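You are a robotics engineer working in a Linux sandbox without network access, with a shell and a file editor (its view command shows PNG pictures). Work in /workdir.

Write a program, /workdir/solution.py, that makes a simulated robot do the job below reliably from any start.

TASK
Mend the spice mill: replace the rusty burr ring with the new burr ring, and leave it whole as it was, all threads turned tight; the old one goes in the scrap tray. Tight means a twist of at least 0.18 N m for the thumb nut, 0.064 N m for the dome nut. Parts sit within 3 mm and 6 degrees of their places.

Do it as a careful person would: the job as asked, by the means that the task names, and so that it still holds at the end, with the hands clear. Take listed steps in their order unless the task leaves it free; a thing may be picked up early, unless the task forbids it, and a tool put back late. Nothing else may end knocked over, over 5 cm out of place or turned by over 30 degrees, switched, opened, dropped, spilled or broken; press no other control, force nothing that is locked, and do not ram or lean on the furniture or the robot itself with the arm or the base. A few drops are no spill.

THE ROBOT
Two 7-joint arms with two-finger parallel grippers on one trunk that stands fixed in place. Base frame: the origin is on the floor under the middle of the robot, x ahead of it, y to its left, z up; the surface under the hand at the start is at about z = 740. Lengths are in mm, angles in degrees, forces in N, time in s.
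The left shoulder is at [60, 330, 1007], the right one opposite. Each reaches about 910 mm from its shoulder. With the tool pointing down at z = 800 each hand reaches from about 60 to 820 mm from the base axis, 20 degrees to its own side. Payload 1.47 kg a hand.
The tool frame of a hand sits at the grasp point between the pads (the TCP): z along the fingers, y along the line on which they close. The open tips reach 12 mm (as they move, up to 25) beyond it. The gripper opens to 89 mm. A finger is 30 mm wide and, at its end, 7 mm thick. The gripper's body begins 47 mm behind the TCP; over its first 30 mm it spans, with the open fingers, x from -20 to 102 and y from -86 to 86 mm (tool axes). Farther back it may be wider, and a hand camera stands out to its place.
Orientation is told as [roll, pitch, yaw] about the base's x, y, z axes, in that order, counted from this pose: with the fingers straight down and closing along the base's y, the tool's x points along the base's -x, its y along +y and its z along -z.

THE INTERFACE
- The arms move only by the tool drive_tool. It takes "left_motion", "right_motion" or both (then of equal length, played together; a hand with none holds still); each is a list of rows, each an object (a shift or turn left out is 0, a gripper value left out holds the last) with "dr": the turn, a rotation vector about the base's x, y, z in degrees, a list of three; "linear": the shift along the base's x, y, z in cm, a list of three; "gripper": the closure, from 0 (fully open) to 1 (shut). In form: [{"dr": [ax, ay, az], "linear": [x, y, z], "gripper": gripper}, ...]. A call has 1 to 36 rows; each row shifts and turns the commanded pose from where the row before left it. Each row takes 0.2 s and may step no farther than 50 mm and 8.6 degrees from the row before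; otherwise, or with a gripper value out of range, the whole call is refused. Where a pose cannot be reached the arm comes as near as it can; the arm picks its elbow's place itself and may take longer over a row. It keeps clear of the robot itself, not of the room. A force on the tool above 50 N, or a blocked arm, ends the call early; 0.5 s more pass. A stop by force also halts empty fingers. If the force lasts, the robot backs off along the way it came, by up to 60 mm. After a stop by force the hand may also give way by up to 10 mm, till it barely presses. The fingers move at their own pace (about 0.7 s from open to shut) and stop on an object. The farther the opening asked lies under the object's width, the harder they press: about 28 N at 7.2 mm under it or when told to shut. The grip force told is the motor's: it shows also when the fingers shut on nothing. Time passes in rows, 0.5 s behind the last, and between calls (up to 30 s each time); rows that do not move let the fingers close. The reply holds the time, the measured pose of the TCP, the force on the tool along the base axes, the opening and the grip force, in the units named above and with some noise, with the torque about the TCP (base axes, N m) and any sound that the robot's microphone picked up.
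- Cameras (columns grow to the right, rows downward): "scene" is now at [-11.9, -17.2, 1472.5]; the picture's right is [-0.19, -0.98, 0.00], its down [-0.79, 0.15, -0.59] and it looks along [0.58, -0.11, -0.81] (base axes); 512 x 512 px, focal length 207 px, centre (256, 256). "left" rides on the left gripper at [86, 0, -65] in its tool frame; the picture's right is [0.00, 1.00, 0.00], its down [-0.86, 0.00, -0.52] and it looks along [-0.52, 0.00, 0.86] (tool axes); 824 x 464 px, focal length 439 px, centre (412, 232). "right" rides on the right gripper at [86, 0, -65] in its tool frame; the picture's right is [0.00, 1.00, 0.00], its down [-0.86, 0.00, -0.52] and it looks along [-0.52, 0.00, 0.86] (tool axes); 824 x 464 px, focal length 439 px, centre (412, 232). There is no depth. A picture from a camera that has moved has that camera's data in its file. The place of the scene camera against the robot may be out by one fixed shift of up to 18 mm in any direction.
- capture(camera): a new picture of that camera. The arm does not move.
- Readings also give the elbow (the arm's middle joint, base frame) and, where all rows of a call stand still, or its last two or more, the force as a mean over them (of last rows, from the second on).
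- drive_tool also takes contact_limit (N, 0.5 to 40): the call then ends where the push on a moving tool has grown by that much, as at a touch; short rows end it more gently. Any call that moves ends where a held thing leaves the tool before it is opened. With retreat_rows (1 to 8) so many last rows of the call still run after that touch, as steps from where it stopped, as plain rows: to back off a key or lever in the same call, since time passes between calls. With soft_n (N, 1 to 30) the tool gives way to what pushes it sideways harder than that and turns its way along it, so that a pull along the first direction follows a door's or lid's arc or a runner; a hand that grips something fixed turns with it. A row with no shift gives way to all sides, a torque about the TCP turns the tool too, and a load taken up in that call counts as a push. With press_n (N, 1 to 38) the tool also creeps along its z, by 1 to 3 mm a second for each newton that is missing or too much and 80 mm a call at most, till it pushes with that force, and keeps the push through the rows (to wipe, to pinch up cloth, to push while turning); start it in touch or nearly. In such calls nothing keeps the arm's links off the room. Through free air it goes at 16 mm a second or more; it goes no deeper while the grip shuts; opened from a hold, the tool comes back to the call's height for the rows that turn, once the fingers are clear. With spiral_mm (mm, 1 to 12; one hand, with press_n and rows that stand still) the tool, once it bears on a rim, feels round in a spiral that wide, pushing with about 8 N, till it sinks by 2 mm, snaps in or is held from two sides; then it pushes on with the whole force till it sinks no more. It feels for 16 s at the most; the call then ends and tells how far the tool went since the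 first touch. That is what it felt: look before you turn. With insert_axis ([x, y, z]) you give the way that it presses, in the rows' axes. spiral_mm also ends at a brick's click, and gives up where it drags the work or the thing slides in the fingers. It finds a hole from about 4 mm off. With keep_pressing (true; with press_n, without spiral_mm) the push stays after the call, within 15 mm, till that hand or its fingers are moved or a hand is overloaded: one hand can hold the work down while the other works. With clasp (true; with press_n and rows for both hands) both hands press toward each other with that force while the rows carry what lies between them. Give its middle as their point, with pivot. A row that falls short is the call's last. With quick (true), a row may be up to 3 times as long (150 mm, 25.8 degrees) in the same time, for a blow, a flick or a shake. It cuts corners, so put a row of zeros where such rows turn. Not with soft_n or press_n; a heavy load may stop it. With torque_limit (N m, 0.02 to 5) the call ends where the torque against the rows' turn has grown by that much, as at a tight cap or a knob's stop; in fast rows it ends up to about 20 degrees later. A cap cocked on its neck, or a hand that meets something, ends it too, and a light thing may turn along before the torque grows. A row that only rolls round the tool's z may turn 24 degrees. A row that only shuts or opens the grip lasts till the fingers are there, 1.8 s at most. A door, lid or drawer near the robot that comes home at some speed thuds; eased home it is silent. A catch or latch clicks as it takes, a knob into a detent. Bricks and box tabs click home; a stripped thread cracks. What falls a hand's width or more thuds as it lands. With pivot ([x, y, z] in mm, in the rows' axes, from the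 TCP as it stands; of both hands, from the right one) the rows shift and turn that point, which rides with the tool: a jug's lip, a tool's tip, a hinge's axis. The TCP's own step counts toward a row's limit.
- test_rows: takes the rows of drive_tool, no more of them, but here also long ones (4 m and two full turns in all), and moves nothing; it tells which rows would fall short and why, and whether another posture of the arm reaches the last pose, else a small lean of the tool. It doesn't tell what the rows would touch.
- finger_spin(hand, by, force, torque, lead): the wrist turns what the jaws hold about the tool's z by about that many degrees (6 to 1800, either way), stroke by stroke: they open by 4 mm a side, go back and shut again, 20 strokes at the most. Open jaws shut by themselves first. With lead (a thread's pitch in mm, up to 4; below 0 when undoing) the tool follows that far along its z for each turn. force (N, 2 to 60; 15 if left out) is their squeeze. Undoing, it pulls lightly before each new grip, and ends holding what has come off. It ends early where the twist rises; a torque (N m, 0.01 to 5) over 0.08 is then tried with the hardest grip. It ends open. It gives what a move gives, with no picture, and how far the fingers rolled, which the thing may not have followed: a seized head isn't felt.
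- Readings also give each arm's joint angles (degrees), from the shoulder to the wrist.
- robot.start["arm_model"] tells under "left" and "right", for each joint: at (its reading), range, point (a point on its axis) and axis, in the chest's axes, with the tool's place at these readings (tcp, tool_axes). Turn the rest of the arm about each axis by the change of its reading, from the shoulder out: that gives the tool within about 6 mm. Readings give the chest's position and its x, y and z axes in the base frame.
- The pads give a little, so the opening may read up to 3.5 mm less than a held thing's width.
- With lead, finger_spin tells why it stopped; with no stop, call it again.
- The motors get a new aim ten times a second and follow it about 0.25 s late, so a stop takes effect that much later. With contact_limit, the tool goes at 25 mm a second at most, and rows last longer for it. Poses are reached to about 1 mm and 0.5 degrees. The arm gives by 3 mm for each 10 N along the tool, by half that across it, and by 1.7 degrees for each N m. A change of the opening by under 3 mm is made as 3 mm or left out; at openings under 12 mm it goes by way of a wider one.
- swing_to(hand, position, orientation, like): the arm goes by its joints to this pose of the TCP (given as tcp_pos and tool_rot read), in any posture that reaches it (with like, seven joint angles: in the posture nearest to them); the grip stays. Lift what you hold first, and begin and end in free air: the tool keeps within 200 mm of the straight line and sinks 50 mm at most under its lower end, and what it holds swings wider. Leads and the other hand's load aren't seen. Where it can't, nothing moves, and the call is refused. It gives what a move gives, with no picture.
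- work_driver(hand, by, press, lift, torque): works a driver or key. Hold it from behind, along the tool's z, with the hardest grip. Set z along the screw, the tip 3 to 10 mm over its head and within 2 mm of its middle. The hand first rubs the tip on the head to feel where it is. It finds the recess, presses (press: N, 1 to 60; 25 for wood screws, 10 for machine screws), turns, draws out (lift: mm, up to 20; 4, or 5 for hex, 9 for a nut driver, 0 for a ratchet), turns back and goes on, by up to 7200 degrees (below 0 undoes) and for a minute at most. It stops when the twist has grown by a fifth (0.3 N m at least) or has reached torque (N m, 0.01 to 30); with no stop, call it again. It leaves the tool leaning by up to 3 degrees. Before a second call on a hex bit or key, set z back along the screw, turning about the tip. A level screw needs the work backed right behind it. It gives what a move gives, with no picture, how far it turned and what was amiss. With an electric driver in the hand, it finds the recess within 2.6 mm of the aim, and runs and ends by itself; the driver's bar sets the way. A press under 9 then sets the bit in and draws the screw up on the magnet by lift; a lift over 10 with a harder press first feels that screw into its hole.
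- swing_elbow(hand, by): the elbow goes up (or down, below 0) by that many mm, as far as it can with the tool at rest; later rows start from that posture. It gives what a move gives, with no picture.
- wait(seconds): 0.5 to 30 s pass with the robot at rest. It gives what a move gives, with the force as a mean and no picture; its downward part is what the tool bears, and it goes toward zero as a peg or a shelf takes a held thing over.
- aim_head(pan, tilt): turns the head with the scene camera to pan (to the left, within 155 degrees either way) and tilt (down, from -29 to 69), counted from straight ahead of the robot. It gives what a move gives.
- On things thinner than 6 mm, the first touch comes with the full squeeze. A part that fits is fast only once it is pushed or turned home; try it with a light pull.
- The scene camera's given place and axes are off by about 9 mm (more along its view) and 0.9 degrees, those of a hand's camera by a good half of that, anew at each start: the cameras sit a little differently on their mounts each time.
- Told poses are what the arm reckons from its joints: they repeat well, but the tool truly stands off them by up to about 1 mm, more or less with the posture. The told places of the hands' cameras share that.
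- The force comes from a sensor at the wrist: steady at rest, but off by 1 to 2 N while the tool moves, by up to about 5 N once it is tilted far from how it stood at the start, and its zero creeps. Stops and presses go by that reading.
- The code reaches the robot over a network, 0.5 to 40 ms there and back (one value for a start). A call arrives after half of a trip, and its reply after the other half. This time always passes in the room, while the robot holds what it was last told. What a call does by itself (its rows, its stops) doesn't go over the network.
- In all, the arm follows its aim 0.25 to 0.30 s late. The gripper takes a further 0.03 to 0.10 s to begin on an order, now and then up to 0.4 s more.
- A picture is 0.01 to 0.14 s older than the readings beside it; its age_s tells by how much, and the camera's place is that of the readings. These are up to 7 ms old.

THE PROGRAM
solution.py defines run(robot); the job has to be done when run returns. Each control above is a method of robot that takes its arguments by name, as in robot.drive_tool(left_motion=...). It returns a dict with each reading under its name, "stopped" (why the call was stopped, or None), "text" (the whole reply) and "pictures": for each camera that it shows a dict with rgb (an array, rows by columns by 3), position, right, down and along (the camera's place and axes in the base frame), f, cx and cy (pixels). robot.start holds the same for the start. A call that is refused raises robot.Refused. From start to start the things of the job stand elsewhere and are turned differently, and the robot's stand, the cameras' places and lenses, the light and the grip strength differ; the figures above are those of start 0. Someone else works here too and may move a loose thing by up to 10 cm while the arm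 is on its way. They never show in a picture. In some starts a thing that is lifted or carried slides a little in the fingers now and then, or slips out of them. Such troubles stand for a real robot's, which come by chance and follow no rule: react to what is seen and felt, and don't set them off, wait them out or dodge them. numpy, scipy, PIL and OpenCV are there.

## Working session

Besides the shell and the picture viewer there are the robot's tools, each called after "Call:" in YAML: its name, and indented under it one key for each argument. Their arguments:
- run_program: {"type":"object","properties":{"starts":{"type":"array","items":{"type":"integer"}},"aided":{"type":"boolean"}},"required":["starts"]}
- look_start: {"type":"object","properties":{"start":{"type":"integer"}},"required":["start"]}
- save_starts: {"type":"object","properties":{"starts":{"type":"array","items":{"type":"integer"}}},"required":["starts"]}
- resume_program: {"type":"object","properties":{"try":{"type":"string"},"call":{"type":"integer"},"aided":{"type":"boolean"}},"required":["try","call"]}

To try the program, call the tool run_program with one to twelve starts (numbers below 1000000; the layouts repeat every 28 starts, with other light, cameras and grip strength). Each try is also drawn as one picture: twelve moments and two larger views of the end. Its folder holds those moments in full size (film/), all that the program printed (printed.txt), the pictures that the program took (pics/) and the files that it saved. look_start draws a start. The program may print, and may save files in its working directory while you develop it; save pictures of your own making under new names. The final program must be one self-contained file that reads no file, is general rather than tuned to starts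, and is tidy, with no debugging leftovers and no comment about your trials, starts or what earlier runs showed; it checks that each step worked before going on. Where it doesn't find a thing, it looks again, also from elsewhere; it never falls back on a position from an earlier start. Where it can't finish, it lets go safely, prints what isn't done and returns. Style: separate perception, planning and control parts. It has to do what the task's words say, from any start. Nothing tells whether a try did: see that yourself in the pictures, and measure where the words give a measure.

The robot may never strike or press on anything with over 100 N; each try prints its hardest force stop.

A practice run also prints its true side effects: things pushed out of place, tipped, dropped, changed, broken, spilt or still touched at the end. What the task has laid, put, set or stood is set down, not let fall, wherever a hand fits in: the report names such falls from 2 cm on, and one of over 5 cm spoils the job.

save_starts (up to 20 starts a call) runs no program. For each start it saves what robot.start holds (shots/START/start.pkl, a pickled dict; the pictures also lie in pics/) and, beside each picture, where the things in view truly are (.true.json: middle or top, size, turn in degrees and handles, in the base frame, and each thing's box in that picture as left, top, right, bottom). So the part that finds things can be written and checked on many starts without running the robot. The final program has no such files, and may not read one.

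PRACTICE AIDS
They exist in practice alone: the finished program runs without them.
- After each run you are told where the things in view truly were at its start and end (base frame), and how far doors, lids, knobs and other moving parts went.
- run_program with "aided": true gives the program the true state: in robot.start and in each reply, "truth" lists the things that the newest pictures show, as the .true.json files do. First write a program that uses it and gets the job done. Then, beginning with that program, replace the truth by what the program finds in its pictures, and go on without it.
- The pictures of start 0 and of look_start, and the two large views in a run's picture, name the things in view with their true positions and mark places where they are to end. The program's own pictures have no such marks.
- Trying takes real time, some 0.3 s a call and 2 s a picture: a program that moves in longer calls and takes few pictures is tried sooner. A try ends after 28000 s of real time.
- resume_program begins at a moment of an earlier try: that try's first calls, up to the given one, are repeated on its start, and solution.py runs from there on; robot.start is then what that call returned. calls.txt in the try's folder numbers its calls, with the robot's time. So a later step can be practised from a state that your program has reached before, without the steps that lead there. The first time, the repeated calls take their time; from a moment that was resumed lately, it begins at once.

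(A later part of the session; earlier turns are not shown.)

```bash
cd /workdir; cat src/d_*.py; cat dev/l.py dev/ll dev/rec.py dev/ed.py; ls runs | tail -30
```

```text
# ======================================================================================
# Perception: what is known of the scene
# ======================================================================================

class TableMap:
    """Where the table round the mill is bare. One picture with an edge or another colour on a cell rules it out."""

    CELL = 4.0
    REACH = 560.0

    def __init__(self, centre, views, things, blockers):
        self.centre, self.height = centre, centre[2]
        count = 2 * round(self.REACH / self.CELL) + 1
        self.cells = (centre + grid(*[(self.REACH, self.CELL)] * 2, (0, 1))).reshape(count, count, 3)
        self.near = np.linalg.norm(self.cells - centre, axis=2) < 150
        plain, marked = np.zeros((2, count, count), bool)
        for view in views:
            seen, rough = self.read(view, blockers(view))
            plain |= seen & ~rough
            marked |= seen & rough
        patches, _ = ndimage.label(ndimage.binary_opening(plain & ~marked, np.ones((3, 3))))
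        self.bare = np.isin(patches, patches[self.near]) & (patches > 0)
        covered = self.distance_from(self.tops(things) > self.height) < 24
        self.room = self.distance_from(~self.bare)
        self.strangeness = self.distance_from(self.bare | covered)

    def read(self, view, shapes):
        """The cells that a view shows, and those that don't look like bare table."""
        pixels = view.project(self.cells)
        rays = view.eye - self.cells
        seen = view.contains(pixels, 8) & (np.linalg.norm(rays, axis=2) < 2.2 * rays[..., 2])
        seen &= sample(view.silhouette(shapes, 9).astype(np.float32), pixels) == 0
        tones = cv2.GaussianBlur(view.tones, (0, 0), 1.2)
        steps = np.linalg.norm(np.dstack([cv2.Sobel(tones, -1, *order) / 4 for order in ((1, 0), (0, 1))]), axis=2)
        rough = sample(cv2.dilate(steps / view.contrast, np.ones((5, 5), np.uint8)), pixels) > 1.0
        colours = sample(tones, pixels)[..., 1:]
        usual = seen & self.near & ~rough
        if usual.sum() < 200:
            return np.zeros_like(seen), rough
        return seen, rough | (np.linalg.norm(colours - np.median(colours[usual], 0), axis=2) > 0.1)

    def index(self, points):
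        cells = np.round((points[..., :2] - self.cells[0, 0, :2]) / self.CELL).astype(int)
        return tuple(np.moveaxis(np.clip(cells, 0, len(self.cells) - 1), -1, 0))

    def distance_from(self, cells):
        return ndimage.distance_transform_edt(~cells) * self.CELL

    def tops(self, things):
        """For each cell, the height of the highest of the things on it."""
        tops = np.full(self.near.shape, self.height)
        for thing in things:
            points = apply(thing.pose, thing.shape.points)
            np.maximum.at(tops, self.index(points), points[:, 2])
        tops[[0, -1]] = tops[:, [0, -1]] = self.height
        return ndimage.maximum_filter(tops, 3)


def stances(shape, period):
    """The turns about the upright that a search has to try."""
    count = max(int(np.ceil(period / search_step(shape)[1])), 1)
    return [turn('z', period * k / count) for k in range(count)]


class Scene:
    """The things of the job and where they were last seen."""

    def __init__(self, hands):
        self.hands = hands
        self.table = None
        self.mill = Thing('spice mill', BOX, 180)
        self.spindle = Thing('spindle', SPINDLE, 60)
        self.studs = [Thing('stud', STUD, 0) for _ in STUDS]
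        self.tray = Thing('scrap tray', TRAY, 180)
        self.old_ring, self.new_ring = (
            Part(f'{age} burr ring', RING, 60, self.mill, height=-SOCKET_DEPTH, depth=SOCKET_DEPTH, rise=112, girth=44,
                 grips=ring_grips(40, 48), spare_grips=ring_grips(0, 14, 21, 25, 29), handle=Handle(shift(z=13), 50, tilts))
            for age, tilts in (('rusty', (90,)), ('new', (90, 180))))
        self.hopper = Part('hopper', HOPPER, 180, self.mill, height=0, depth=43, rise=102, girth=22,
                           grips=[shift(z=81) @ attitude(yaw) for yaw in (0, 180)], spare_grips=[],
                           handle=Handle(shift(z=64), 22, ()))
        self.crank = Part('crank', CRANK, 360, self.spindle, height=BOSS_TOP, depth=19, rise=36, girth=14,
                          grips=[shift(-30, 0, 26.5) @ attitude(180)],
                          spare_grips=[shift(x, 0, 26.5) @ attitude(yaw) for x in (-26, -44) for yaw in (0, 180)],
                          handle=Handle(upright(KNOB, 90), 24, (90, -90)))
        self.thumb_nuts = [Nut('thumb nut', THUMB_NUT, stud, height=PLATE, depth=14, girth=25, waist=9,
                               turns=6.0, span=80, tight=0.18, firm=0.28) for stud in self.studs]
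        self.dome_nut = Nut('dome nut', DOME_NUT, self.spindle, height=BOSS_TOP + HUB_HEIGHT, depth=12, girth=24,
                            waist=7, turns=6.5, span=240, tight=0.064, firm=0.17)
        self.parts = [self.dome_nut, self.crank, *self.thumb_nuts, self.hopper, self.old_ring, self.new_ring]

    def things(self, *left_out):
        things = [self.mill, self.spindle, *self.studs, self.tray, *self.parts]
        return [thing for thing in things if thing.known and thing not in left_out]

    def other_hand(self, hand):
        return self.hands[1 - self.hands.index(hand)]

    def blockers(self, view, *left_out):
        """The shapes that may hide something in a view."""
        hands = [hand for hand in self.hands if hand.camera is not view.camera]
        return [thing.shape.placed(thing.pose) for thing in self.things(*left_out) + hands]

    def body(self):
        """The things that make up the mill's rigid body at present, and their shape in the mill's frame."""
        things = [self.mill, *self.studs, *(part for part in (self.hopper, *self.thumb_nuts) if part.mounted)]
        shapes = [thing.shape.placed(inverse(self.mill.pose) @ thing.pose) for thing in things]
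        return things, sum(shapes[1:], shapes[0])

    def assume_whole_mill(self, frame):
        self.mill.put(frame)
        self.spindle.put(frame, self.mill)
        for stud, place in zip(self.studs, STUDS):
            stud.put(frame @ shift(*place), self.mill)
        for part in (self.old_ring, self.hopper, *self.thumb_nuts, self.dome_nut):
            part.put(part.seat, part.base)

    def find_mill(self, view, centre):
        """Searches a view for the mill; its place is good only to the error of the camera."""
        things, shape = self.body()
        level = np.array([*centre[:2], self.mill.pose[2, 3]])
        yaws = [turn('z', yaw_of(self.mill.pose) - 90) @ stance for stance in stances(shape, 180)]
        seen = search([view], shape, yaws, level, 300)
        if seen.support > 0.38:
            self.mill.put(seen.pose)
        return seen.support > 0.38

    def calibrate(self, views):
        """Finds a camera's error and the mill's pose from views of the mill from all round."""
        things, shape = self.body()
        camera, results = views[0].camera, []
        for quarter in (0, 90):
            camera.error = np.eye(4)
            seen = calibrate(views, shape, self.mill.pose @ turn('z', quarter), self.blockers(views[0], *things))
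            results.append((seen, camera.error))
            if self.crank.known:
                break
        seen, error = max(results, key=lambda result: result[0].support)
        camera.calibrated = seen.support > 0.45
        camera.error = error if camera.calibrated else np.eye(4)
        if camera.calibrated:
            self.mill.put(seen.pose)
        return camera.calibrated

    def find_crank(self, views):
        """Finds which way the crank points on the spindle, and how it sags."""
        crank = self.crank
        others = self.blockers(views[0], crank)
        frames = [crank.seat @ turn('z', yaw) for yaw in range(0, 360, 3)]
        fields = [blurred(view.edge_field(), 4) for view in views]
        scores = [sum(sweep(view, CRANK, [frame], np.zeros((1, 3)), field, others)[0][0]
                      for view, field in zip(views, fields)) for frame in frames]
        seen = fit(views, CRANK, frames[np.argmax(scores)], freedom((1, 1, 1), (0, 4, 5)), others,
                   reaches=(10, 7, 5, 3, 2, 2))
        if seen.support > 0.4:
            crank.put(seen.pose, self.spindle)
        return seen.support > 0.4

    def map_table(self, views):
        self.table = TableMap(apply(self.mill.pose, [0, 0, -BOX_HEIGHT]), views, self.things(), self.blockers)

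    def on_table(self, thing, shunned):
        """Tells for points whether a thing could be lying there."""
        table = self.table
        free = table.tops([self.mill] if thing.fallen else self.things(thing)) < table.height + 10
        free &= table.distance_from(table.bare) < 90
        for place in shunned:
            free &= np.linalg.norm((table.cells - place)[..., :2], axis=2) > 20
        return lambda points: free[table.index(points)]

    def find(self, thing, views, centre, reach, shunned=()):
        """Searches for a thing that stands on the table or, if it has fallen, lies anyhow there or on the mill."""
        others = self.blockers(views[0], thing)
        levels = [(np.array([*centre[:2], self.table.height]), reach, self.on_table(thing, shunned))]
        families = [stances(thing.shape, thing.period)]
        sightings = []
        if thing.fallen:
            top = apply(self.mill.pose, [0, 0, PLATE * self.hopper.mounted])
            if np.linalg.norm((centre - top)[:2]) < reach + 100:
                levels.append((top, 100, lambda points: np.abs(apply(inverse(self.mill.pose), points)[:, :2]).max(1) < 68))
                sightings.append(self.see_on_base(thing, views))
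            for tilt in thing.handle.tilts:
                lying = thing.resting(turn(thing.handle.frame[:3, 1], tilt))
                families.append([yaw @ lying for yaw in stances(thing.shape, thing.period if tilt == 180 else 360)])
        sightings += [search(views, thing.shape, family, middle, span, others, possible)
                      for middle, span, possible in levels for family in families]
        if thing.fallen:
            loosened = [fit(views, thing.shape, seen.pose, LOOSE, others) for seen in sightings if seen.support > 0.2]
            sightings += [seen._replace(support=seen.support - 0.05) for seen in loosened]
        seen = best_of(seen for seen in sightings if seen.points > 70)
        if seen.support > 0.44:
            thing.put(seen.pose)
        return seen.support > 0.44

    def see_on_base(self, part, views):
        """Looks for a part that has fallen back onto what it belongs on."""
        others = self.blockers(views[0], part)
        frames = [part.seat @ stance for stance in stances(part.shape, part.period)]
        shifts = grid((6, 2), (6, 2), (part.depth / 2, 2)) + part.depth / 2 * UP
        guesses = [sweep(view, part.shape, frames, shifts, blurred(view.edge_field(), 2.5), others)[0][1] for view in views]
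        return best_of(fit(views, part.shape, guess, freedom((3, 3, 3), (1, 1, 8)), others) for guess in guesses)

    def judge_fall(self, part):
        """Tells from a fallen part's pose whether it is upright after all, and whether it is on its base."""
        part.fallen = tilt_of(part.pose) > 25
        x, y, z = apply(inverse(part.seat), part.pose[:3, 3])
        if not part.fallen and np.hypot(x, y) < 12 and -3 < z < part.depth + 3:
            part.put(part.pose, part.base)

    def refit(self, thing, view):
        """Looks for a loose thing near its known place."""
        swing = 12 if thing.period or thing.fallen else 0
        seen = fit_nearby(view, thing.shape, thing.pose, 10, swing, self.blockers(view, thing))
        if seen.support > 0.44:
            thing.put(seen.pose)
        return seen.support > 0.44

    def refit_mill(self, view):
        """Looks for the mill near its known place; a view that shows too little of it changes nothing."""
        things, shape = self.body()
        seen = fit_nearby(view, shape, self.mill.pose, 6, 0, self.blockers(view, *things), freedom((4, 4, 1), (0, 0, 1)))
        if seen.points < 130:
            return True
        if seen.support > 0.36:
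            self.mill.put(seen.pose)
        return seen.support > 0.36

    def refit_spindle(self, view):
        """Looks for the bare spindle, which may stand a little off the mill's axis, and for the turn of its hexagon."""
        others = self.blockers(view, self.spindle)
        seen = fit_nearby(view, SPINDLE, self.spindle.pose, 6, 0, others, freedom((3, 3, 0), (0, 0, 0)))
        if seen.points < 60:
            return True
        if seen.support < 0.42:
            return False
        others.append(SPINDLE_THREAD.placed(seen.pose))
        shank = best_of(fit([view], SHANK, seen.pose @ turn('z', yaw), freedom((1, 1, 0.5), (0, 0, 6)), others,
                            reaches=(3, 2, 2, 2)) for yaw in range(-30, 30, 6))
        yaw = yaw_of(shank.pose if shank.support > 0.45 else seen.pose)
        self.spindle.put(upright(seen.pose[:3, 3], yaw), self.mill)
        return True

    def refit_held(self, part, view):
        """Looks whether a held part has slid or swung between the pads."""
        seen = fit_in_hand(view, part.shape, part.pose, self.blockers(view, part))
        if seen.support > 0.45 and (distance(seen.pose, part.pose) > 1.5 or angle_between(seen.pose, part.pose) > 3):
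            part.put(seen.pose, part.carrier)

    def see_on_seat(self, part, view):
        """Looks how high and how level a part stands over its seat."""
        shifts = grid((0, 1), (0, 1), (10, 1)) + 10 * UP
        return fit_among(view, part.shape, part.pose, [part.pose], shifts, freedom((1, 1, 2), (2, 2, 2)),
                         self.blockers(view, part))
import sys,re
# l.py log [first last] [-s]: compact log; -s only steps and fits
a=[x for x in sys.argv[1:] if x!='-s']; short='-s' in sys.argv
f=a[0] if a[0].endswith('.txt') else '/workdir/runs/%s/log.txt'%a[0]
lo=int(a[1]) if len(a)>1 else 0; hi=int(a[2]) if len(a)>2 else 10**9; n=0
for l in open(f):
    m=re.match(r'   (\d+) ',l)
    if m: n=int(m[1])
    if not lo<=n<=hi or (short and m): continue
    l=re.sub(r'stops so far: \d+','',l.rstrip())
    l=re.sub(r"(stopped: )?the force on the tool changed by as much.*",'TOUCH',l); l=re.sub(r"(stopped: )?the torque grew by the amount.*",'TORQUE',l)
    l=l.replace("'contact_limit'",'cl').replace("'torque_limit'",'tl').replace('truth yaw','ty')
    l=re.sub(r'\s+',' ',l).replace('[ ','[').replace(' ]',']').replace(', ',' ').replace('. ',' ').replace('.]',']').replace('.0 ',' ').replace('.0]',']')
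    print((str(n) if short else '')+l[:200])
#!/bin/bash
# ll run first last [every]
python /workdir/dev/l.py $1 $2 $3 | sed 's/drive l //; s/drive r /R /; s/stopped in row/row/; s/(left hand)//; s/(right hand)//; s/ j3=[-0-9]*//; s/the commanded pose.*//' | awk -v e=${4:-1} '(NR-1)%e==0 || /^==|PRINT|\*/' | cut -c1-${W:-135}
import pickle,cv2,numpy as np,sys
def calls(run):
    f=open('/workdir/runs/%s/rec.pkl'%run,'rb'); n=0
    while True:
        try: name,k,r=pickle.load(f)
        except EOFError: return
        yield n,name,k,r; n+=1
def img(r):
    p=list(r['pictures'].values())[0]; return cv2.imdecode(p['rgb'],1)
if __name__=='__main__':
    # rec.py run pic n n n | rec.py run truth name n n n
    run,what=sys.argv[1:3]
    if what=='pic':
        want=[int(a) for a in sys.argv[3:]]; ims=[]
        for n,name,k,r in calls(run):
            if n in want:
                im=img(r)[::-1,::-1,::-1]; im=(255*(im/255.)**0.7).astype(np.uint8).copy(); cv2.putText(im,str(n),(5,20),0,0.7,(0,255,255),2); ims.append(im)
            if n>=max(want): break
        c=2 if len(ims)>1 else 1
        while len(ims)%c: ims.append(np.zeros_like(ims[0]))
        cv2.imwrite('/workdir/dev/v.png',np.vstack([np.hstack(ims[i:i+c]) for i in range(0,len(ims),c)]))
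    else:
        names=sys.argv[3].split(','); want=[int(a) for a in sys.argv[4:]]
        for n,name,k,r in calls(run):
            if n in want and isinstance(r,dict): print(n,[(t['name'][:9],t['centre'],t['yaw'],t['tilt']) for t in r.get('truth') or [] if 'centre' in t and any(x in t['name'] for x in names)])
            if n>=max(want): break
def sub(p,*pairs):
    p='/workdir/'+p; s=open(p).read()
    for a,b in pairs:
        if isinstance(a,tuple):
            i=s.index(a[0]); j=s.index(a[1],i) if a[1] else len(s); s=s[:i]+b+s[j:]
        else:
            assert s.count(a)==1,(p,a,s.count(a)); s=s.replace(a,b)
    open(p,'w').write(s)
014_start16
014_start17
014_start22
014_start26
014_start4
015_start12
016_start10
016_start12
016_start13
016_start23
016_start24
016_start38
016_start41
016_start51
017_start0
017_start24
018_start3
019_start13
020_start112
020_start114
020_start115
020_start116
020_start117
020_start123
020_start127
020_start128
020_start13
020_start131
020_start134
020_start138
```

```bash
cd /workdir; python dev/l.py 020_start13 -s | grep -n -E "==|PRINT" | awk -F: '{print $2":"$3}' | sed -n '60,140p' | cut -c1-150
```

```text
474== fetch new burr ring:
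474== send_home right:
479== check_mill left:
480== pick_up new burr ring choice(0.7 left [-5.5 3.2 42.9] yaw -210 tilt 40):
480== send_home right:
490== insert left new burr ring:
495== sink left new burr ring [549.7 17.1 852.3] yaw -150 tilt 40:
499== check_seat left new burr ring:
499== check_mill left:
500== put_on hopper:
500== recover hopper:
500== fetch hopper:
500== send_home right:
500== pick_up hopper choice(0 left [0 0 81] yaw -180 tilt 0):
500== send_home right:
510== insert left hopper:
515== sink left hopper [554.5 19.8 903.2] yaw -180 tilt 0:
520== check_seat left hopper:
520== check_mill left:
521== put_on thumb nut:
521== recover thumb nut:
521== fetch thumb nut:
521== send_home right:
521== pick_up thumb nut choice(0.7 left [0 0 29] yaw 90 tilt 0):
521== send_home right:
529== insert left thumb nut:
534== sink left thumb nut [503.6 -30.2 857.9] yaw 85 tilt 0:
538== screw_down left thumb nut:
1230PRINT The thumb nut is tight at 0.29 N m after 6.1 turns.:
1231== check_seat left thumb nut:
1231== check_mill left:
1232== put_on thumb nut:
1232== recover thumb nut:
1232== fetch thumb nut:
1232== send_home right:
1232== pick_up thumb nut choice(0.6 left [0 0 29] yaw -90 tilt 0):
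1232== send_home right:
1241== insert left thumb nut:
1246== sink left thumb nut [606.9 70.8 857.9] yaw -95 tilt 0:
1249== screw_down left thumb nut:
1328PRINT The thumb nut is tight at 0.36 N m after 2.9 turns.:
1329== check_seat left thumb nut:
1329== check_mill left:
1330== put_on crank:
1330== recover crank:
1330== fetch crank:
1330== send_home right:
1334== check_mill left:
1335== pick_up crank choice(0 left [-30 0 26.5] yaw -180 tilt 0):
1335== send_home right:
1344== insert left crank:
1349== sink left crank [527.3 16.4 920.9] yaw -175 tilt 0:
1352== bring_crank_round left:
1353== hold_crank right:
1360== check_seat left crank:
1360== check_mill left:
1361== put_on dome nut:
1361== recover dome nut:
1361== steady_crank:
1361== fetch dome nut:
1361== pick_up dome nut choice(0.1 left [0 0 27] yaw -120 tilt 0):
1370== insert left dome nut:
1375== sink left dome nut [556.6 20.7 933.8] yaw -92 tilt 0:
1377== screw_down left dome nut:
2706PRINT Trying to put on the dome nut: the dome nut does not come tight.
2706== put_on dome nut:
2706== recover dome nut:
2706== free dome nut:
2706== steady_crank:
2706== close_on_mill left dome nut .:
2712== check_mill left:
2716PRINT Trying to put on the dome nut: the dome nut was not between the fingers.
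2716== put_on dome nut:
2716== recover dome nut:
2716== free dome nut:
2716== steady_crank:
2716== close_on_mill left dome nut .:
2717== check_mill left:
2749== insert left dome nut:
2755== sink left dome nut [556.4 16.8 936] yaw -92 tilt 4:
2759== screw_down left dome nut:
```

```bash
cd /workdir; cat dev/mech.py | sed -n 1,153p
```

```text
import pickle,builtins
LOG=open('log.txt','w')
np.set_printoptions(suppress=True,precision=2,linewidth=200)
def log(*a): print(*a,file=LOG,flush=True)
def vec(T): return np.r_[T[:3,3],yaw_of(T)].round(1)
class Rig:
    def __init__(s,robot):
        s.robot=robot; s.readings=dict(robot.start); s.n=0
        s.hands={h:Hand(s,h) for h in ('left','right')}
    def call(s,name,**k):
        r=getattr(s.robot,name)(**k); s.readings.update(r); s.n+=1
        e=[l for l in r['text'].split('\n') if not l.startswith(('left_','right_','chest','head','time','left joints','right joints'))]
        if e and name!='capture': log('   !',s.n,e)
        return r
    def tr(s,*names):
        o=[t for t in s.readings['truth'] if 'centre' in t and any(n in t['name'] for n in names)]
        for t in o: log('      ',t['name'],t['centre'],'yaw',t['yaw'],'tilt',t['tilt'],t['foot_top_z'])
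        return o
class Hand:
    def __init__(s,rig,side):
        s.rig,s.side=rig,side; s.aim=s.pose
        s.shoulder=np.array(rig.readings['chest position'])+rig.readings['arm_model'][side]['point'][0]
    def get(s,k): return np.array(s.rig.readings[f'{s.side}_{k}'],float)
    @property
    def pose(s): return pose(s.get('tcp_pos'),Rotation.from_euler('xyz',s.get('tool_rot'),degrees=True).as_matrix())@turn('y',180)
    def log(s,t=''): log(s.rig.n,t,s.side,'t',s.rig.readings['time'],s.get('tcp_pos'),s.get('tool_rot'),'F',s.get('contact_force'),'T',s.get('torque'),'gap',s.get('finger_gap'),s.get('grip_force'),'elb',s.get('elbow')[2],'j67',s.get('joint angles')[5:])
    def drive(s,rows,**k):
        for i in range(0,len(rows),36):
            r=s.rig.call('drive_tool',**{s.side+'_motion':rows[i:i+36]},**k)
            if r['stopped']: break
        for row in rows:
            s.aim=pose(s.aim[:3,3]+10*np.array(row.get('linear',[0,0,0])),Rotation.from_rotvec(row.get('dr',[0,0,0]),degrees=True).as_matrix()@s.aim[:3,:3])
        m=s.pose
        if r['stopped'] or 'press_n' in k or distance(m,s.aim)>1.0: s.aim[:3,3]=m[:3,3]
        if r['stopped'] or np.linalg.norm(turn_between(m,s.aim))>.5: s.aim[:3,:3]=m[:3,:3]
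        return r['stopped']
    def rows(s,a,b,step):
        dy=wrap(yaw_of(b)-yaw_of(a))
        if abs(dy)>40:
            est=180+s.get('joint angles')[6]*(1 if s.side=='left' else -1)
            az0,az1=(bearing(x[:3,3]-s.shoulder) for x in (a,b))
            dy=az1+(yaw_of(b)-az1)%360-az0-est-wrap(yaw_of(a)-az0-est)
        rest=turn_between(turn('z',-yaw_of(a))@a,turn('z',-yaw_of(b))@b)
        n=int(np.ceil(max(1,distance(a,b)/step,np.hypot(dy,np.linalg.norm(rest))/8)))
        P=[turn('z',yaw_of(a)+dy*t)@nudge([0,0,0,*np.radians(rest*t)])@turn('z',-yaw_of(a))@a for t in np.linspace(0,1,n+1)]
        return [{'linear':((b[:3,3]-a[:3,3])/n/10).tolist(),'dr':turn_between(p,q).tolist()} for p,q in zip(P,P[1:])]
    def move(s,*goals,step=35,gap=None,still=0,**k):
        rows=[];a=s.aim
        for b in goals: rows+=s.rows(a,b,step); a=b
        if gap is not None: rows[0]['gripper']=1-gap/88.8
        st=s.drive(rows+[{}]*still,**k); s.log('move'); return st
    def by(s,dz,**k): return s.move(shift(0,0,dz)@s.aim,**k)
    def grip(s,gap): s.drive([{'gripper':1-gap/88.8}]); s.log('grip')
    def snap(s,name):
        s.drive([{}]); r=dict(s.rig.call('capture',camera=s.side)); r['state']={k:v for k,v in s.rig.readings.items() if k not in('pictures','arm_model')}
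        pickle.dump(r,open(name+'.pkl','wb'))
    def roll(s,deg,step=22):
        n=int(np.ceil(abs(deg)/step)); ax=-s.aim[:3,2]; return [{'dr':(ax*deg/n).tolist()}]*n
def at(p,yaw,lean=0,off=(0,0,0)): return pose(p)@attitude(yaw,lean)@pose(-np.array(off,float))
def zat(T,z): T=T.copy(); T[2,3]=z; return T
def travel(h,goal,z,**k): h.move(zat(h.aim,max(z,h.aim[2,3])),zat(goal,max(z,goal[2,3])),goal,**k)
def G(g): return {'gripper':1-g/88.8}
def unscrew(h,rig,span,dia,name):
    turns=0
    for more in (5.9,.5,.5,.5,.5,1):
        n=int(round(more*360/span)); one=[G(dia-9)]+h.roll(span)+[{},G(dia+9)]+h.roll(-span)+[{'linear':[0,0,span/3600]}]
        per=36//len(one)
        for i in range(0,n,per): h.drive(one*min(per,n-i))
        turns+=n*span/360; h.grip(dia-9); z=h.aim.copy(); st=h.by(9,step=1.5,contact_limit=2.5 if 'dome' in name else 4); log('turns',turns); rig.tr(name,'spindle')
        if not st and ('thumb' in name or turns>6.6): return
        h.move(z,step=3); h.grip(dia+9)
def screw(h,rig,span,dia,name,target,other=None):
    z0=h.aim[2,3]
    for i in range(int(9*360/span)):
        h.drive([G(dia-4)]); st=h.drive(h.roll(-span,15),torque_limit=0.08); h.log('stroke %d'%i)
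        if i%4==0 or st: rig.tr(name)
        y=yaw_of(h.aim)
        if i==0 and not st: y0=y+span
        if st and i*span>3*360:
            h.grip(dia-12)
            for k in range(14):
                T=[]
                for j in range(3): h.drive([{},{}]); T.append(float(h.get('torque')[2]))
                log('tq',round(yaw_of(h.pose),1),T,other.get('mean force') if other else '',other.get('torque') if other else '');rig.tr(name,*(['spindle','crank'] if other else []))
                if np.mean(T)>target: break
                h.drive(h.roll(-2.5))
            return
        h.drive([G(dia+9)]+h.roll((y0-y)%360 if st else span)+[{'linear':[0,0,-span/3600]}])
def setdown(h,goal,z,opening):
    travel(h,shift(0,0,8)@goal,z,step=25); h.by(-14,step=1.2,contact_limit=3); p=h.aim.copy(); h.grip(opening); h.by(70); return p
def pickup(h,goal,z,opening,closed,name):
    travel(h,shift(0,0,40)@goal,z,gap=opening); h.snap(name+'_table'); h.move(shift(0,0,8)@goal); h.move(goal,step=3,contact_limit=5); h.grip(closed)
def insert(h,rig,goal,above,z,name,names,limit=4,**sp):
    travel(h,shift(0,0,above+6)@goal,z,step=25); h.snap(name+'_over'); rig.tr(*names)
    st=h.by(-above-9,step=1.2,contact_limit=limit); rig.tr(*names); log('left to go',h.pose[2,3]-goal[2,3])
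    if h.pose[2,3]-goal[2,3]>sp.pop('ok',2):
        h.snap(name+'_stuck'); h.drive([{}]*3,press_n=8,spiral_mm=3,insert_axis=[0,0,-1]); h.log('spiral'); rig.tr(*names); log('left to go',h.pose[2,3]-goal[2,3])
    h.snap(name+'_in')
def run(robot):
    rig=Rig(robot); a,b=rig.hands['left'],rig.hands['right']
    m=np.array(rig.tr('hopper')[0]['centre']); m[2]=0
    tray=rig.tr('scrap tray')[0]
    b.move(at([330,-330,1100],0))
    az=bearing(m-a.shoulder)
    for i,(y,l,z) in enumerate([(45,0,985),(135,0,975),(150,30,980),(225,0,975),(300,0,975)]): a.move(at(m+[0,0,z],az+y,l)); a.snap('cal%d'%i)
    def holder(zk=0):
        k=at(m+[-80,0,917+zk],20,-60,(0,0,13))
        b.move(k@shift(0,0,-70),gap=50); b.snap('knob%d'%rig.n); b.move(k,step=10,contact_limit=5); b.grip(18); rig.tr('crank','spindle')
    def unhold(): b.grip(50); b.move(b.aim@shift(0,0,-70)); b.move(at([m[0]-250,-250,1100],0))
    holder()
    log('== dome off'); a.move(at(m+[0,0,975],az+45),gap=34); a.move(at(m+[0,0,928],az+45),step=10)
    unscrew(a,rig,270,24,'dome'); a.by(18,step=3); a.snap('dome_off'); rig.tr('dome','spindle','crank')
    dz=a.pose[2,3]-rig.tr('dome')[0]['foot_top_z'][0]
    pd=setdown(a,at(m+[62,125,740+dz],270),985,36)
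    log('== crank off'); cg=at(m+[-30,0,894+1+25.4-1.5],180)
    travel(a,shift(0,0,40)@cg,985,gap=28); a.snap('crank_pre'); a.move(cg,step=5,contact_limit=5); a.grip(5); rig.tr('crank','spindle'); unhold(); a.snap('crank_held')
    a.by(30,step=2,contact_limit=10); a.snap('crank_off'); rig.tr('crank','spindle')
    pc=setdown(a,at(m+[-10,130,740+26.4],180),975,28); rig.tr('crank')
    pn=[]
    for i,(sx,y) in enumerate(((1,225),(-1,45))):
        log('== thumb off',i); p=m+[52*sx,52*sx,855]
        travel(a,at(p+[0,0,30],y-40),975,gap=35); a.snap('thumb_pre%d'%i); a.move(at(p,y-40),step=8)
        unscrew(a,rig,80,26,'thumb'); a.by(15,step=3); a.snap('thumb_off%d'%i)
        pn.append(setdown(a,at(m+[104+42*i,125,769],270),975,36))
    log('== hopper off'); hg=at(m+[0,0,903],180)
    travel(a,shift(0,0,45)@hg,975,gap=40); a.snap('hop_pre'); a.move(hg,step=8); a.grip(8); a.snap('hop_held'); a.by(100,step=4,contact_limit=15); a.snap('hop_off'); rig.tr('hopper','spindle','rusty')
    ph=setdown(a,at(m+[-180,105,903-82],180),1005,40); rig.tr('hopper')
    log('== ring out'); L=28; off=(-5,0,17); rg=at(m+[0,0,836],150,L,off)
    travel(a,shift(0,0,110)@rg,975,gap=58); a.snap('old_pre'); a.move(shift(0,0,12)@rg,step=12,contact_limit=5); a.snap('old_near'); a.move(rg,step=2,contact_limit=5); a.grip(34); a.snap('old_held')
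    a.by(25,step=2,contact_limit=25); rig.tr('rusty','spindle'); a.by(90,step=6,contact_limit=10); a.snap('old_off'); rig.tr('rusty','spindle')
    setdown(a,at([*tray['centre'][:2],744+26],150,L,off),985,56); a.snap('tray'); rig.tr('rusty','tray')
    travel(a,at(m+[0,0,950],150,L,off),985); a.snap('socket'); a.move(at(m+[0,0,950],150)); a.snap('socket2')
    log('== ring in'); n=rig.tr('new burr')[0]; y=n['yaw']+30; y=150+wrap(y-150,60)
    pickup(a,at([*n['centre'][:2],766],y,L,off),985,58,34,'new'); a.snap('new_held')
    travel(a,shift(0,0,115)@rg,985,step=25); a.snap('new_top'); a.move(shift(0,0,25)@rg,step=5,contact_limit=5)
    insert(a,rig,rg,12,0,'new',['new','spindle']); a.grip(58); a.move(shift(0,0,110)@rg,step=15); a.snap('new_done'); rig.tr('new','spindle')
    log('== hopper on'); pickup(a,ph,990,40,8,'hop'); travel(a,shift(0,0,100)@hg,1003,step=25); a.snap('hop_top'); rig.tr('hopper','spindle')
    a.move(shift(0,0,50)@hg,step=6,contact_limit=5); a.snap('hop_mid')
    insert(a,rig,hg,42,0,'hop',['hopper','spindle']); a.grip(40); a.by(50); a.snap('hop_done'); rig.tr('hopper','spindle','new')
    for i,(sx,y) in enumerate(((1,225),(-1,45))):
        log('== thumb on',i); p=m+[52*sx,52*sx,855]
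        pickup(a,pn[i],975,36,17,'thumb%d'%i)
        insert(a,rig,at(p+[0,0,6],y+40),8,975,'thumb%d'%i,['thumb'],3,ok=4)
        screw(a,rig,80,26,'thumb',0.26); a.grip(35); a.by(40); a.snap('thumb_done%d'%i)
    log('== crank on'); travel(a,at(m+[0,0,945],180),975); a.snap('shank'); sp=rig.tr('spindle')[0]; y=wrap(sp['yaw'],60)
    pickup(a,pc,975,28,5,'crank'); cg2=pose(m)@turn('z',y)@pose(-m)@cg
    insert(a,rig,shift(0,0,1.5)@cg2,19,975,'crank',['crank','spindle'],3)
    n=int(abs(y)/4)+1
    for i in range(n): a.move(pose(m)@turn('z',-y/n)@pose(-m)@a.aim)
    rig.tr('crank','spindle'); holder(3); a.grip(28); a.by(50); a.snap('crank_done'); rig.tr('crank','spindle')
    log('== dome on'); pickup(a,pd,985,36,15,'dome')
    insert(a,rig,at(m+[0,0,907+dz],az+315),8,985,'dome',['dome','spindle'],3,ok=4)
    screw(a,rig,270,24,'dome',0.12,b); a.grip(35); a.by(50); unhold(); a.snap('end'); rig.tr('')
```

```bash
cd /workdir; W=170 dev/ll 020_start13 1370 1440; python dev/rec.py 020_start13 truth dome,spindle,crank 1377 1385 1390 1395 1400 1405 1410 1420 1430 1440
```

```text
 1370 n4 t1676 p[684.1 68 789.6] r[0 -0.1 178.3] F[-0.7 0.1 0.7] Tz0.01 g23.2
== insert left dome nut
 1371 n9 t1679 p[683.5 67.8 958.6] r[0 -0.1 178.4] F[-1.1 0.4 0.4] Tz0.02 g23.2
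 1372 n15 t1682 p[556.4 20.9 958.3] r[0 -0.3 -91.7] F[-0.9 0.4 0.9] Tz0.02 g23.2
 1373 n2 {cl: 10} t1683 p[556.5 20.7 958.2] r[0 -0.3 -91.8] F[-0.9 0.2 0.9] Tz0.02 g23.2
 1374 capture left
 * fit_among -> seen([556.4 20.1 931.5] yaw 28.1 tilt 1.5 sup 0.77/94) 0.1s
 * refit_held dome nut ->  ERR [0.2 0.1 -0.6] ty -28 tilt 0 0.1s
 * fit_among -> seen([556.3 20.4 821.6] yaw -0.8 tilt 0 sup 0.65/230) 0.1s
 * fit_among -> seen([556.4 20.2 821.6] yaw 5.2 tilt 0 sup 0.53/95) 0.0s
 * refit_spindle -> True 0.1s
 1375 n2 t1684 p[556.7 20.5 957.3] r[0 -0.3 -91.8] F[-0.4 0.4 1] Tz0.02 g23.2
== sink left dome nut [556.6 20.7 933.8] yaw -92 tilt 0
 1376 n19 {cl: 3} t1689 p[556.4 20.7 933.3] r[0 -0.3 -91.8] F[-1.3 0 1.3] Tz0.02 g23.2 row 19 : TOUCH
 1377 n3 {cl: 3} t1690 p[556.3 20.7 933.3] r[0 -0.3 -91.8] F[-1.2 0.1 1.4] Tz0.02 g23.2 row 3 : TOUCH
== screw_down left dome nut
 1378 n12 t1693 p[556.4 20.4 932.9] r[-0.1 0.3 28.2] F[-1 0.2 -1.3] Tz0.02 g23.2
 1379 n1 t1694 p[556.4 20.4 933] r[-0.1 0.3 28.2] F[-1 0.1 1.4] Tz0.02 g34
 1380 n12 t1697 p[556.7 20.8 933.1] r[0.1 -0.1 -91.9] F[-0.9 0 1.2] Tz0.02 g34
 1381 n1 t1698 p[556.5 20.7 933.1] r[0.1 -0.1 -91.9] F[-1.4 0.2 1.4] Tz0.02 g24
 1382 n12 t1701 p[555.9 20.3 932.6] r[-0.2 0.3 28.1] F[-1.5 0 0.6] Tz0.01 g24
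 1383 n1 t1702 p[556.2 20.2 933.3] r[-0.2 0.3 28.1] F[-1.3 0.3 0.8] Tz0.02 g34
 1384 n12 t1705 p[556.3 20.7 933.5] r[0.1 -0.1 -91.8] F[-0.7 0.2 0.9] Tz0.02 g34
 1385 n1 t1705 p[556.4 20.6 932.1] r[0.1 -0.1 -92] F[-1.1 0.3 0.8] Tz0.02 g34
 1386 n1 t1706 p[556.3 20.7 932.1] r[0 -0.1 -92] F[-1.3 0.5 1.1] Tz0.02 g23.6
 1387 n12 t1709 p[556.3 20 931.5] r[-0.1 0.3 27.9] F[-2.5 -0.5 0.8] Tz0.02 g23.6
 1388 n1 t1710 p[556.5 20.9 931.6] r[-0.1 0.3 27.9] F[-0.9 0.2 1] Tz0.01 g33.5
 1389 n12 t1713 p[556.6 20.2 931.7] r[0.1 -0.2 -92] F[-0.7 -0.2 1.1] Tz0.01 g33.5
 1390 n1 t1715 p[556.4 20.2 931.6] r[0.1 -0.2 -92] F[-1.2 0 0.9] Tz0.02 g23.2
 1391 n12 t1718 p[556.1 20.3 931.6] r[-0.2 0.1 28.1] F[-1.3 -0.3 1.1] Tz0.02 g23.2
 1392 n1 t1720 p[556 20.5 932.6] r[-0.2 0.1 28.1] F[-1.1 -0.1 1.3] Tz0.02 g34
 1393 n12 t1723 p[556.5 21 932.1] r[0.1 -0.1 -91.8] F[-1.2 -0.2 0.8] Tz0.02 g34
 1394 n1 t1724 p[556.6 20.9 930.9] r[0.1 -0.1 -91.9] F[-1.6 0.2 0.8] Tz0.02 g34
 1395 n1 t1725 p[556.4 20.8 930.9] r[0.1 -0.1 -92] F[-1.5 0.3 0.9] Tz0.02 g24
 1396 n12 t1728 p[556 20 930.2] r[0 0.3 28.1] F[-3.1 -0.4 0.9] Tz0.01 g24
 1397 n1 t1729 p[556.5 20.5 930.5] r[0 0.3 28.1] F[-1.2 0.1 1.5] Tz0.01 g34
 1398 n12 t1732 p[556.4 21.2 930.6] r[-0.1 -0.2 -91.9] F[-1.2 -0.1 0.8] Tz0.01 g34
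 1399 n1 t1732 p[556.4 21.1 930.7] r[-0.1 -0.2 -91.9] F[-1 -0.2 0.7] Tz0.01 g23.6
 1400 n12 t1735 p[556.3 20 930.1] r[-0.4 0.5 27.9] F[-2.6 -1.1 1.1] Tz0.03 g23.6
 1401 n1 t1736 p[556.7 20.4 930.9] r[-0.4 0.5 27.9] F[-1.1 -0.2 0.7] Tz0.02 g33.5
 1402 n12 t1739 p[556.7 20.6 930.6] r[0.1 -0.3 -92.1] F[-0.8 -0.2 0.9] Tz0.01 g33.5
 1403 n1 t1740 p[556.4 20.7 929.7] r[0.1 -0.3 -92.2] F[-0.8 0.1 0.8] Tz0.01 g33.5
 1404 n1 t1742 p[556.3 20.7 929.6] r[0.1 -0.2 -92.2] F[-1.1 0 0.6] Tz0.02 g23.2
 1405 n12 t1744 p[556 20.8 929.1] r[-0.2 0.2 28.1] F[-1.9 -1.3 1.2] Tz0.03 g23.2
 1406 n1 t1745 p[556.3 20.9 929.2] r[-0.2 0.2 28] F[-0.9 -0.1 0.6] Tz0.02 g34
 1407 n12 t1748 p[556.4 20.6 929.4] r[0.1 0 -91.8] F[-0.5 0.1 1.1] Tz0.01 g34
 1408 n1 t1749 p[556.4 20.6 929.4] r[0.1 0 -91.8] F[-0.6 0 1.2] Tz0.01 g24
 1409 n12 t1752 p[555.9 19.9 928.6] r[-0.2 0.2 27.8] F[-0.5 -0.8 1.1] Tz0.02 g24
 1410 n1 t1753 p[556.3 20.6 929.8] r[-0.2 0.2 27.8] F[-0.5 -0.1 0.9] Tz0.01 g34
 1411 n12 t1756 p[556.8 20.2 929.1] r[0 -0.2 -91.9] F[-0.7 0 0.6] Tz0.02 g34
 1412 n1 t1757 p[556.9 20.2 928.1] r[0.1 -0.2 -92] F[-0.9 0.3 1.4] Tz0.02 g34
 1413 n1 t1758 p[556.5 20.4 927.3] r[0 -0.1 -92] F[-1.4 0.3 1.1] Tz0.03 g23.6
 1414 n1 t1759 p[556.5 20.4 927.3] r[0 -0.1 -92] F[-0.7 0.3 1] Tz0.02 g33.5
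 1415 n1 t1760 p[556.5 20.4 927.3] r[0 -0.1 -92] F[-0.8 0.3 1.1] Tz0.02 g33.5
 1416 n1 t1760 p[556.5 20.4 927.3] r[0 -0.1 -92] F[-0.8 0.2 1.1] Tz0.02 g33.5
 1417 n1 t1761 p[556.5 20.4 927.3] r[0 -0.1 -92] F[-0.9 0 1] Tz0.02 g33.5
 1418 n1 t1762 p[556.5 20.4 927.3] r[0 -0.1 -92] F[-0.7 0.3 1.2] Tz0.03 g33.5
 1419 n1 t1762 p[556.5 20.4 927.3] r[0 -0.1 -92] F[-0.8 0.2 1.3] Tz0.02 g33.5
 1420 n1 t1763 p[556.5 20.4 927.3] r[0 -0.1 -92] F[-0.8 0.2 1] Tz0.02 g33.5
 1421 n1 t1765 p[556.4 20.5 927.3] r[0 -0.1 -92] F[-0.9 0.3 1.1] Tz0.03 g23.6
 1422 n36 {tl: 0.08} t1773 p[556.1 20.2 927] r[-0.3 0.4 52] F[-1.7 -1 1.1] Tz0.02 g23.6
 1423 n5 {tl: 0.08} t1775 p[556.2 20.7 926.9] r[-0.3 0.5 32.9] F[-1.6 -0.9 0.9] Tz0.00 g23.6 row 4 : TORQUE
 1424 n1 t1775 p[556.2 20.7 927.1] r[-0.3 0.5 33] F[-1.3 -0.7 1] Tz0.02 g23.6
 1425 n1 t1776 p[556.2 20.7 927.1] r[-0.3 0.5 33] F[-1.1 -0.3 1] Tz0.02 g23.6
 1426 n1 t1777 p[556.2 20.7 927] r[-0.3 0.5 33] F[-1.1 -0.4 0.7] Tz0.02 g23.6
 1427 n1 t1778 p[556.1 20.7 927] r[-0.2 0.5 32.9] F[-1.1 -0.5 0.9] Tz0.02 g23.6
 1428 n2 {tl: 0.08} t1779 p[556.1 20.3 926.9] r[-0.3 0.4 28.3] F[-1 -0.1 0.7] Tz0.07 g23.6 row 2 : TORQUE
 1429 n1 t1780 p[556.2 20.2 926.9] r[-0.3 0.4 28.3] F[-0.9 0 2.4] Tz0.06 g23.6
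 1430 n1 t1781 p[556.1 20.2 926.9] r[-0.3 0.4 28.3] F[-1.1 -0.1 3.4] Tz0.06 g23.6
 1431 n1 t1782 p[556.1 20.3 926.9] r[-0.3 0.4 28.3] F[-1.1 0.1 3.3] Tz0.06 g23.6
 1432 n1 t1783 p[556.1 20.3 926.9] r[-0.3 0.4 28.3] F[-0.9 -0.1 3.5] Tz0.06 g23.6
 1433 n1 t1784 p[556 20.2 925.7] r[-0.3 0.4 28.3] F[-0.8 -0.1 0.9] Tz0.02 g34.4
 1434 n12 t1786 p[556 20.3 925.8] r[-0.2 -0.3 -91.4] F[-0.3 -0.1 0.8] Tz0.02 g34.4
 1435 n1 t1787 p[555.8 20.4 928] r[-0.1 -0.3 -91.6] F[-0.9 0.1 0.7] Tz0.02 g34.4
 1436 n1 t1789 p[556.1 20.4 928.1] r[-0.1 -0.3 -91.6] F[-0.3 0.2 3.1] Tz0.02 g23.2
 1437 n36 {tl: 0.08} t1790 p[555.9 20.5 928.1] r[-0.1 -0.1 -96.9] F[-0.2 0 1.8] Tz0.02 g23.2 row 3 : TORQUE
 1438 n1 t1790 p[556 20.3 928.1] r[-0.1 -0.1 -97] F[-0.4 0.4 1.3] Tz0.02 g23.2
 1439 n1 t1791 p[556 20.3 928.1] r[-0.1 -0.1 -97] F[-0.6 0.6 0.7] Tz0.02 g23.2
 1440 n1 t1792 p[556 20.3 928.1] r[-0.1 -0.1 -97] F[-0.3 0.4 0.8] Tz0.02 g23.2
1377 [('burr spin', [556.0, 20.0, 861.0], -175.0, 0), ('crank han', [515.0, 20.0, 913.0], 180.0, 2), ('dome nut', [556.0, 20.0, 917.0], -28.0, 0)]
1385 [('burr spin', [556.0, 20.0, 861.0], 173.0, 0), ('crank han', [515.0, 20.0, 913.0], 180.0, 1), ('dome nut', [556.0, 20.0, 916.0], -147.0, 0)]
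1390 [('burr spin', [556.0, 20.0, 861.0], 173.0, 0), ('crank han', [515.0, 20.0, 913.0], 180.0, 1), ('dome nut', [556.0, 20.0, 915.0], -28.0, 0)]
1395 [('burr spin', [556.0, 20.0, 861.0], 173.0, 0), ('crank han', [515.0, 20.0, 913.0], 180.0, 1), ('dome nut', [556.0, 20.0, 914.0], 92.0, 0)]
1400 [('burr spin', [557.0, 20.0, 861.0], 173.0, 0), ('crank han', [515.0, 20.0, 913.0], 180.0, 1), ('dome nut', [557.0, 20.0, 913.0], -28.0, 1)]
1405 [('burr spin', [556.0, 21.0, 861.0], 173.0, 0), ('crank han', [515.0, 21.0, 913.0], 180.0, 2), ('dome nut', [556.0, 21.0, 912.0], 92.0, 0)]
1410 [('burr spin', [556.0, 20.0, 861.0], 173.0, 0), ('crank han', [515.0, 20.0, 913.0], 180.0, 2), ('dome nut', [556.0, 20.0, 912.0], -148.0, 0)]
1420 [('burr spin', [556.0, 20.0, 861.0], 173.0, 0), ('crank han', [515.0, 20.0, 913.0], 180.0, 2), ('dome nut', [556.0, 20.0, 912.0], -149.0, 0)]
1430 [('burr spin', [557.0, 20.0, 861.0], 171.0, 0), ('crank han', [515.0, 20.0, 913.0], 180.0, 1), ('dome nut', [556.0, 20.0, 911.0], -29.0, 0)]
1440 [('burr spin', [556.0, 20.0, 861.0], 176.0, 0), ('crank han', [515.0, 20.0, 913.0], 180.0, 1), ('dome nut', [556.0, 20.0, 911.0], -33.0, 0)]
```

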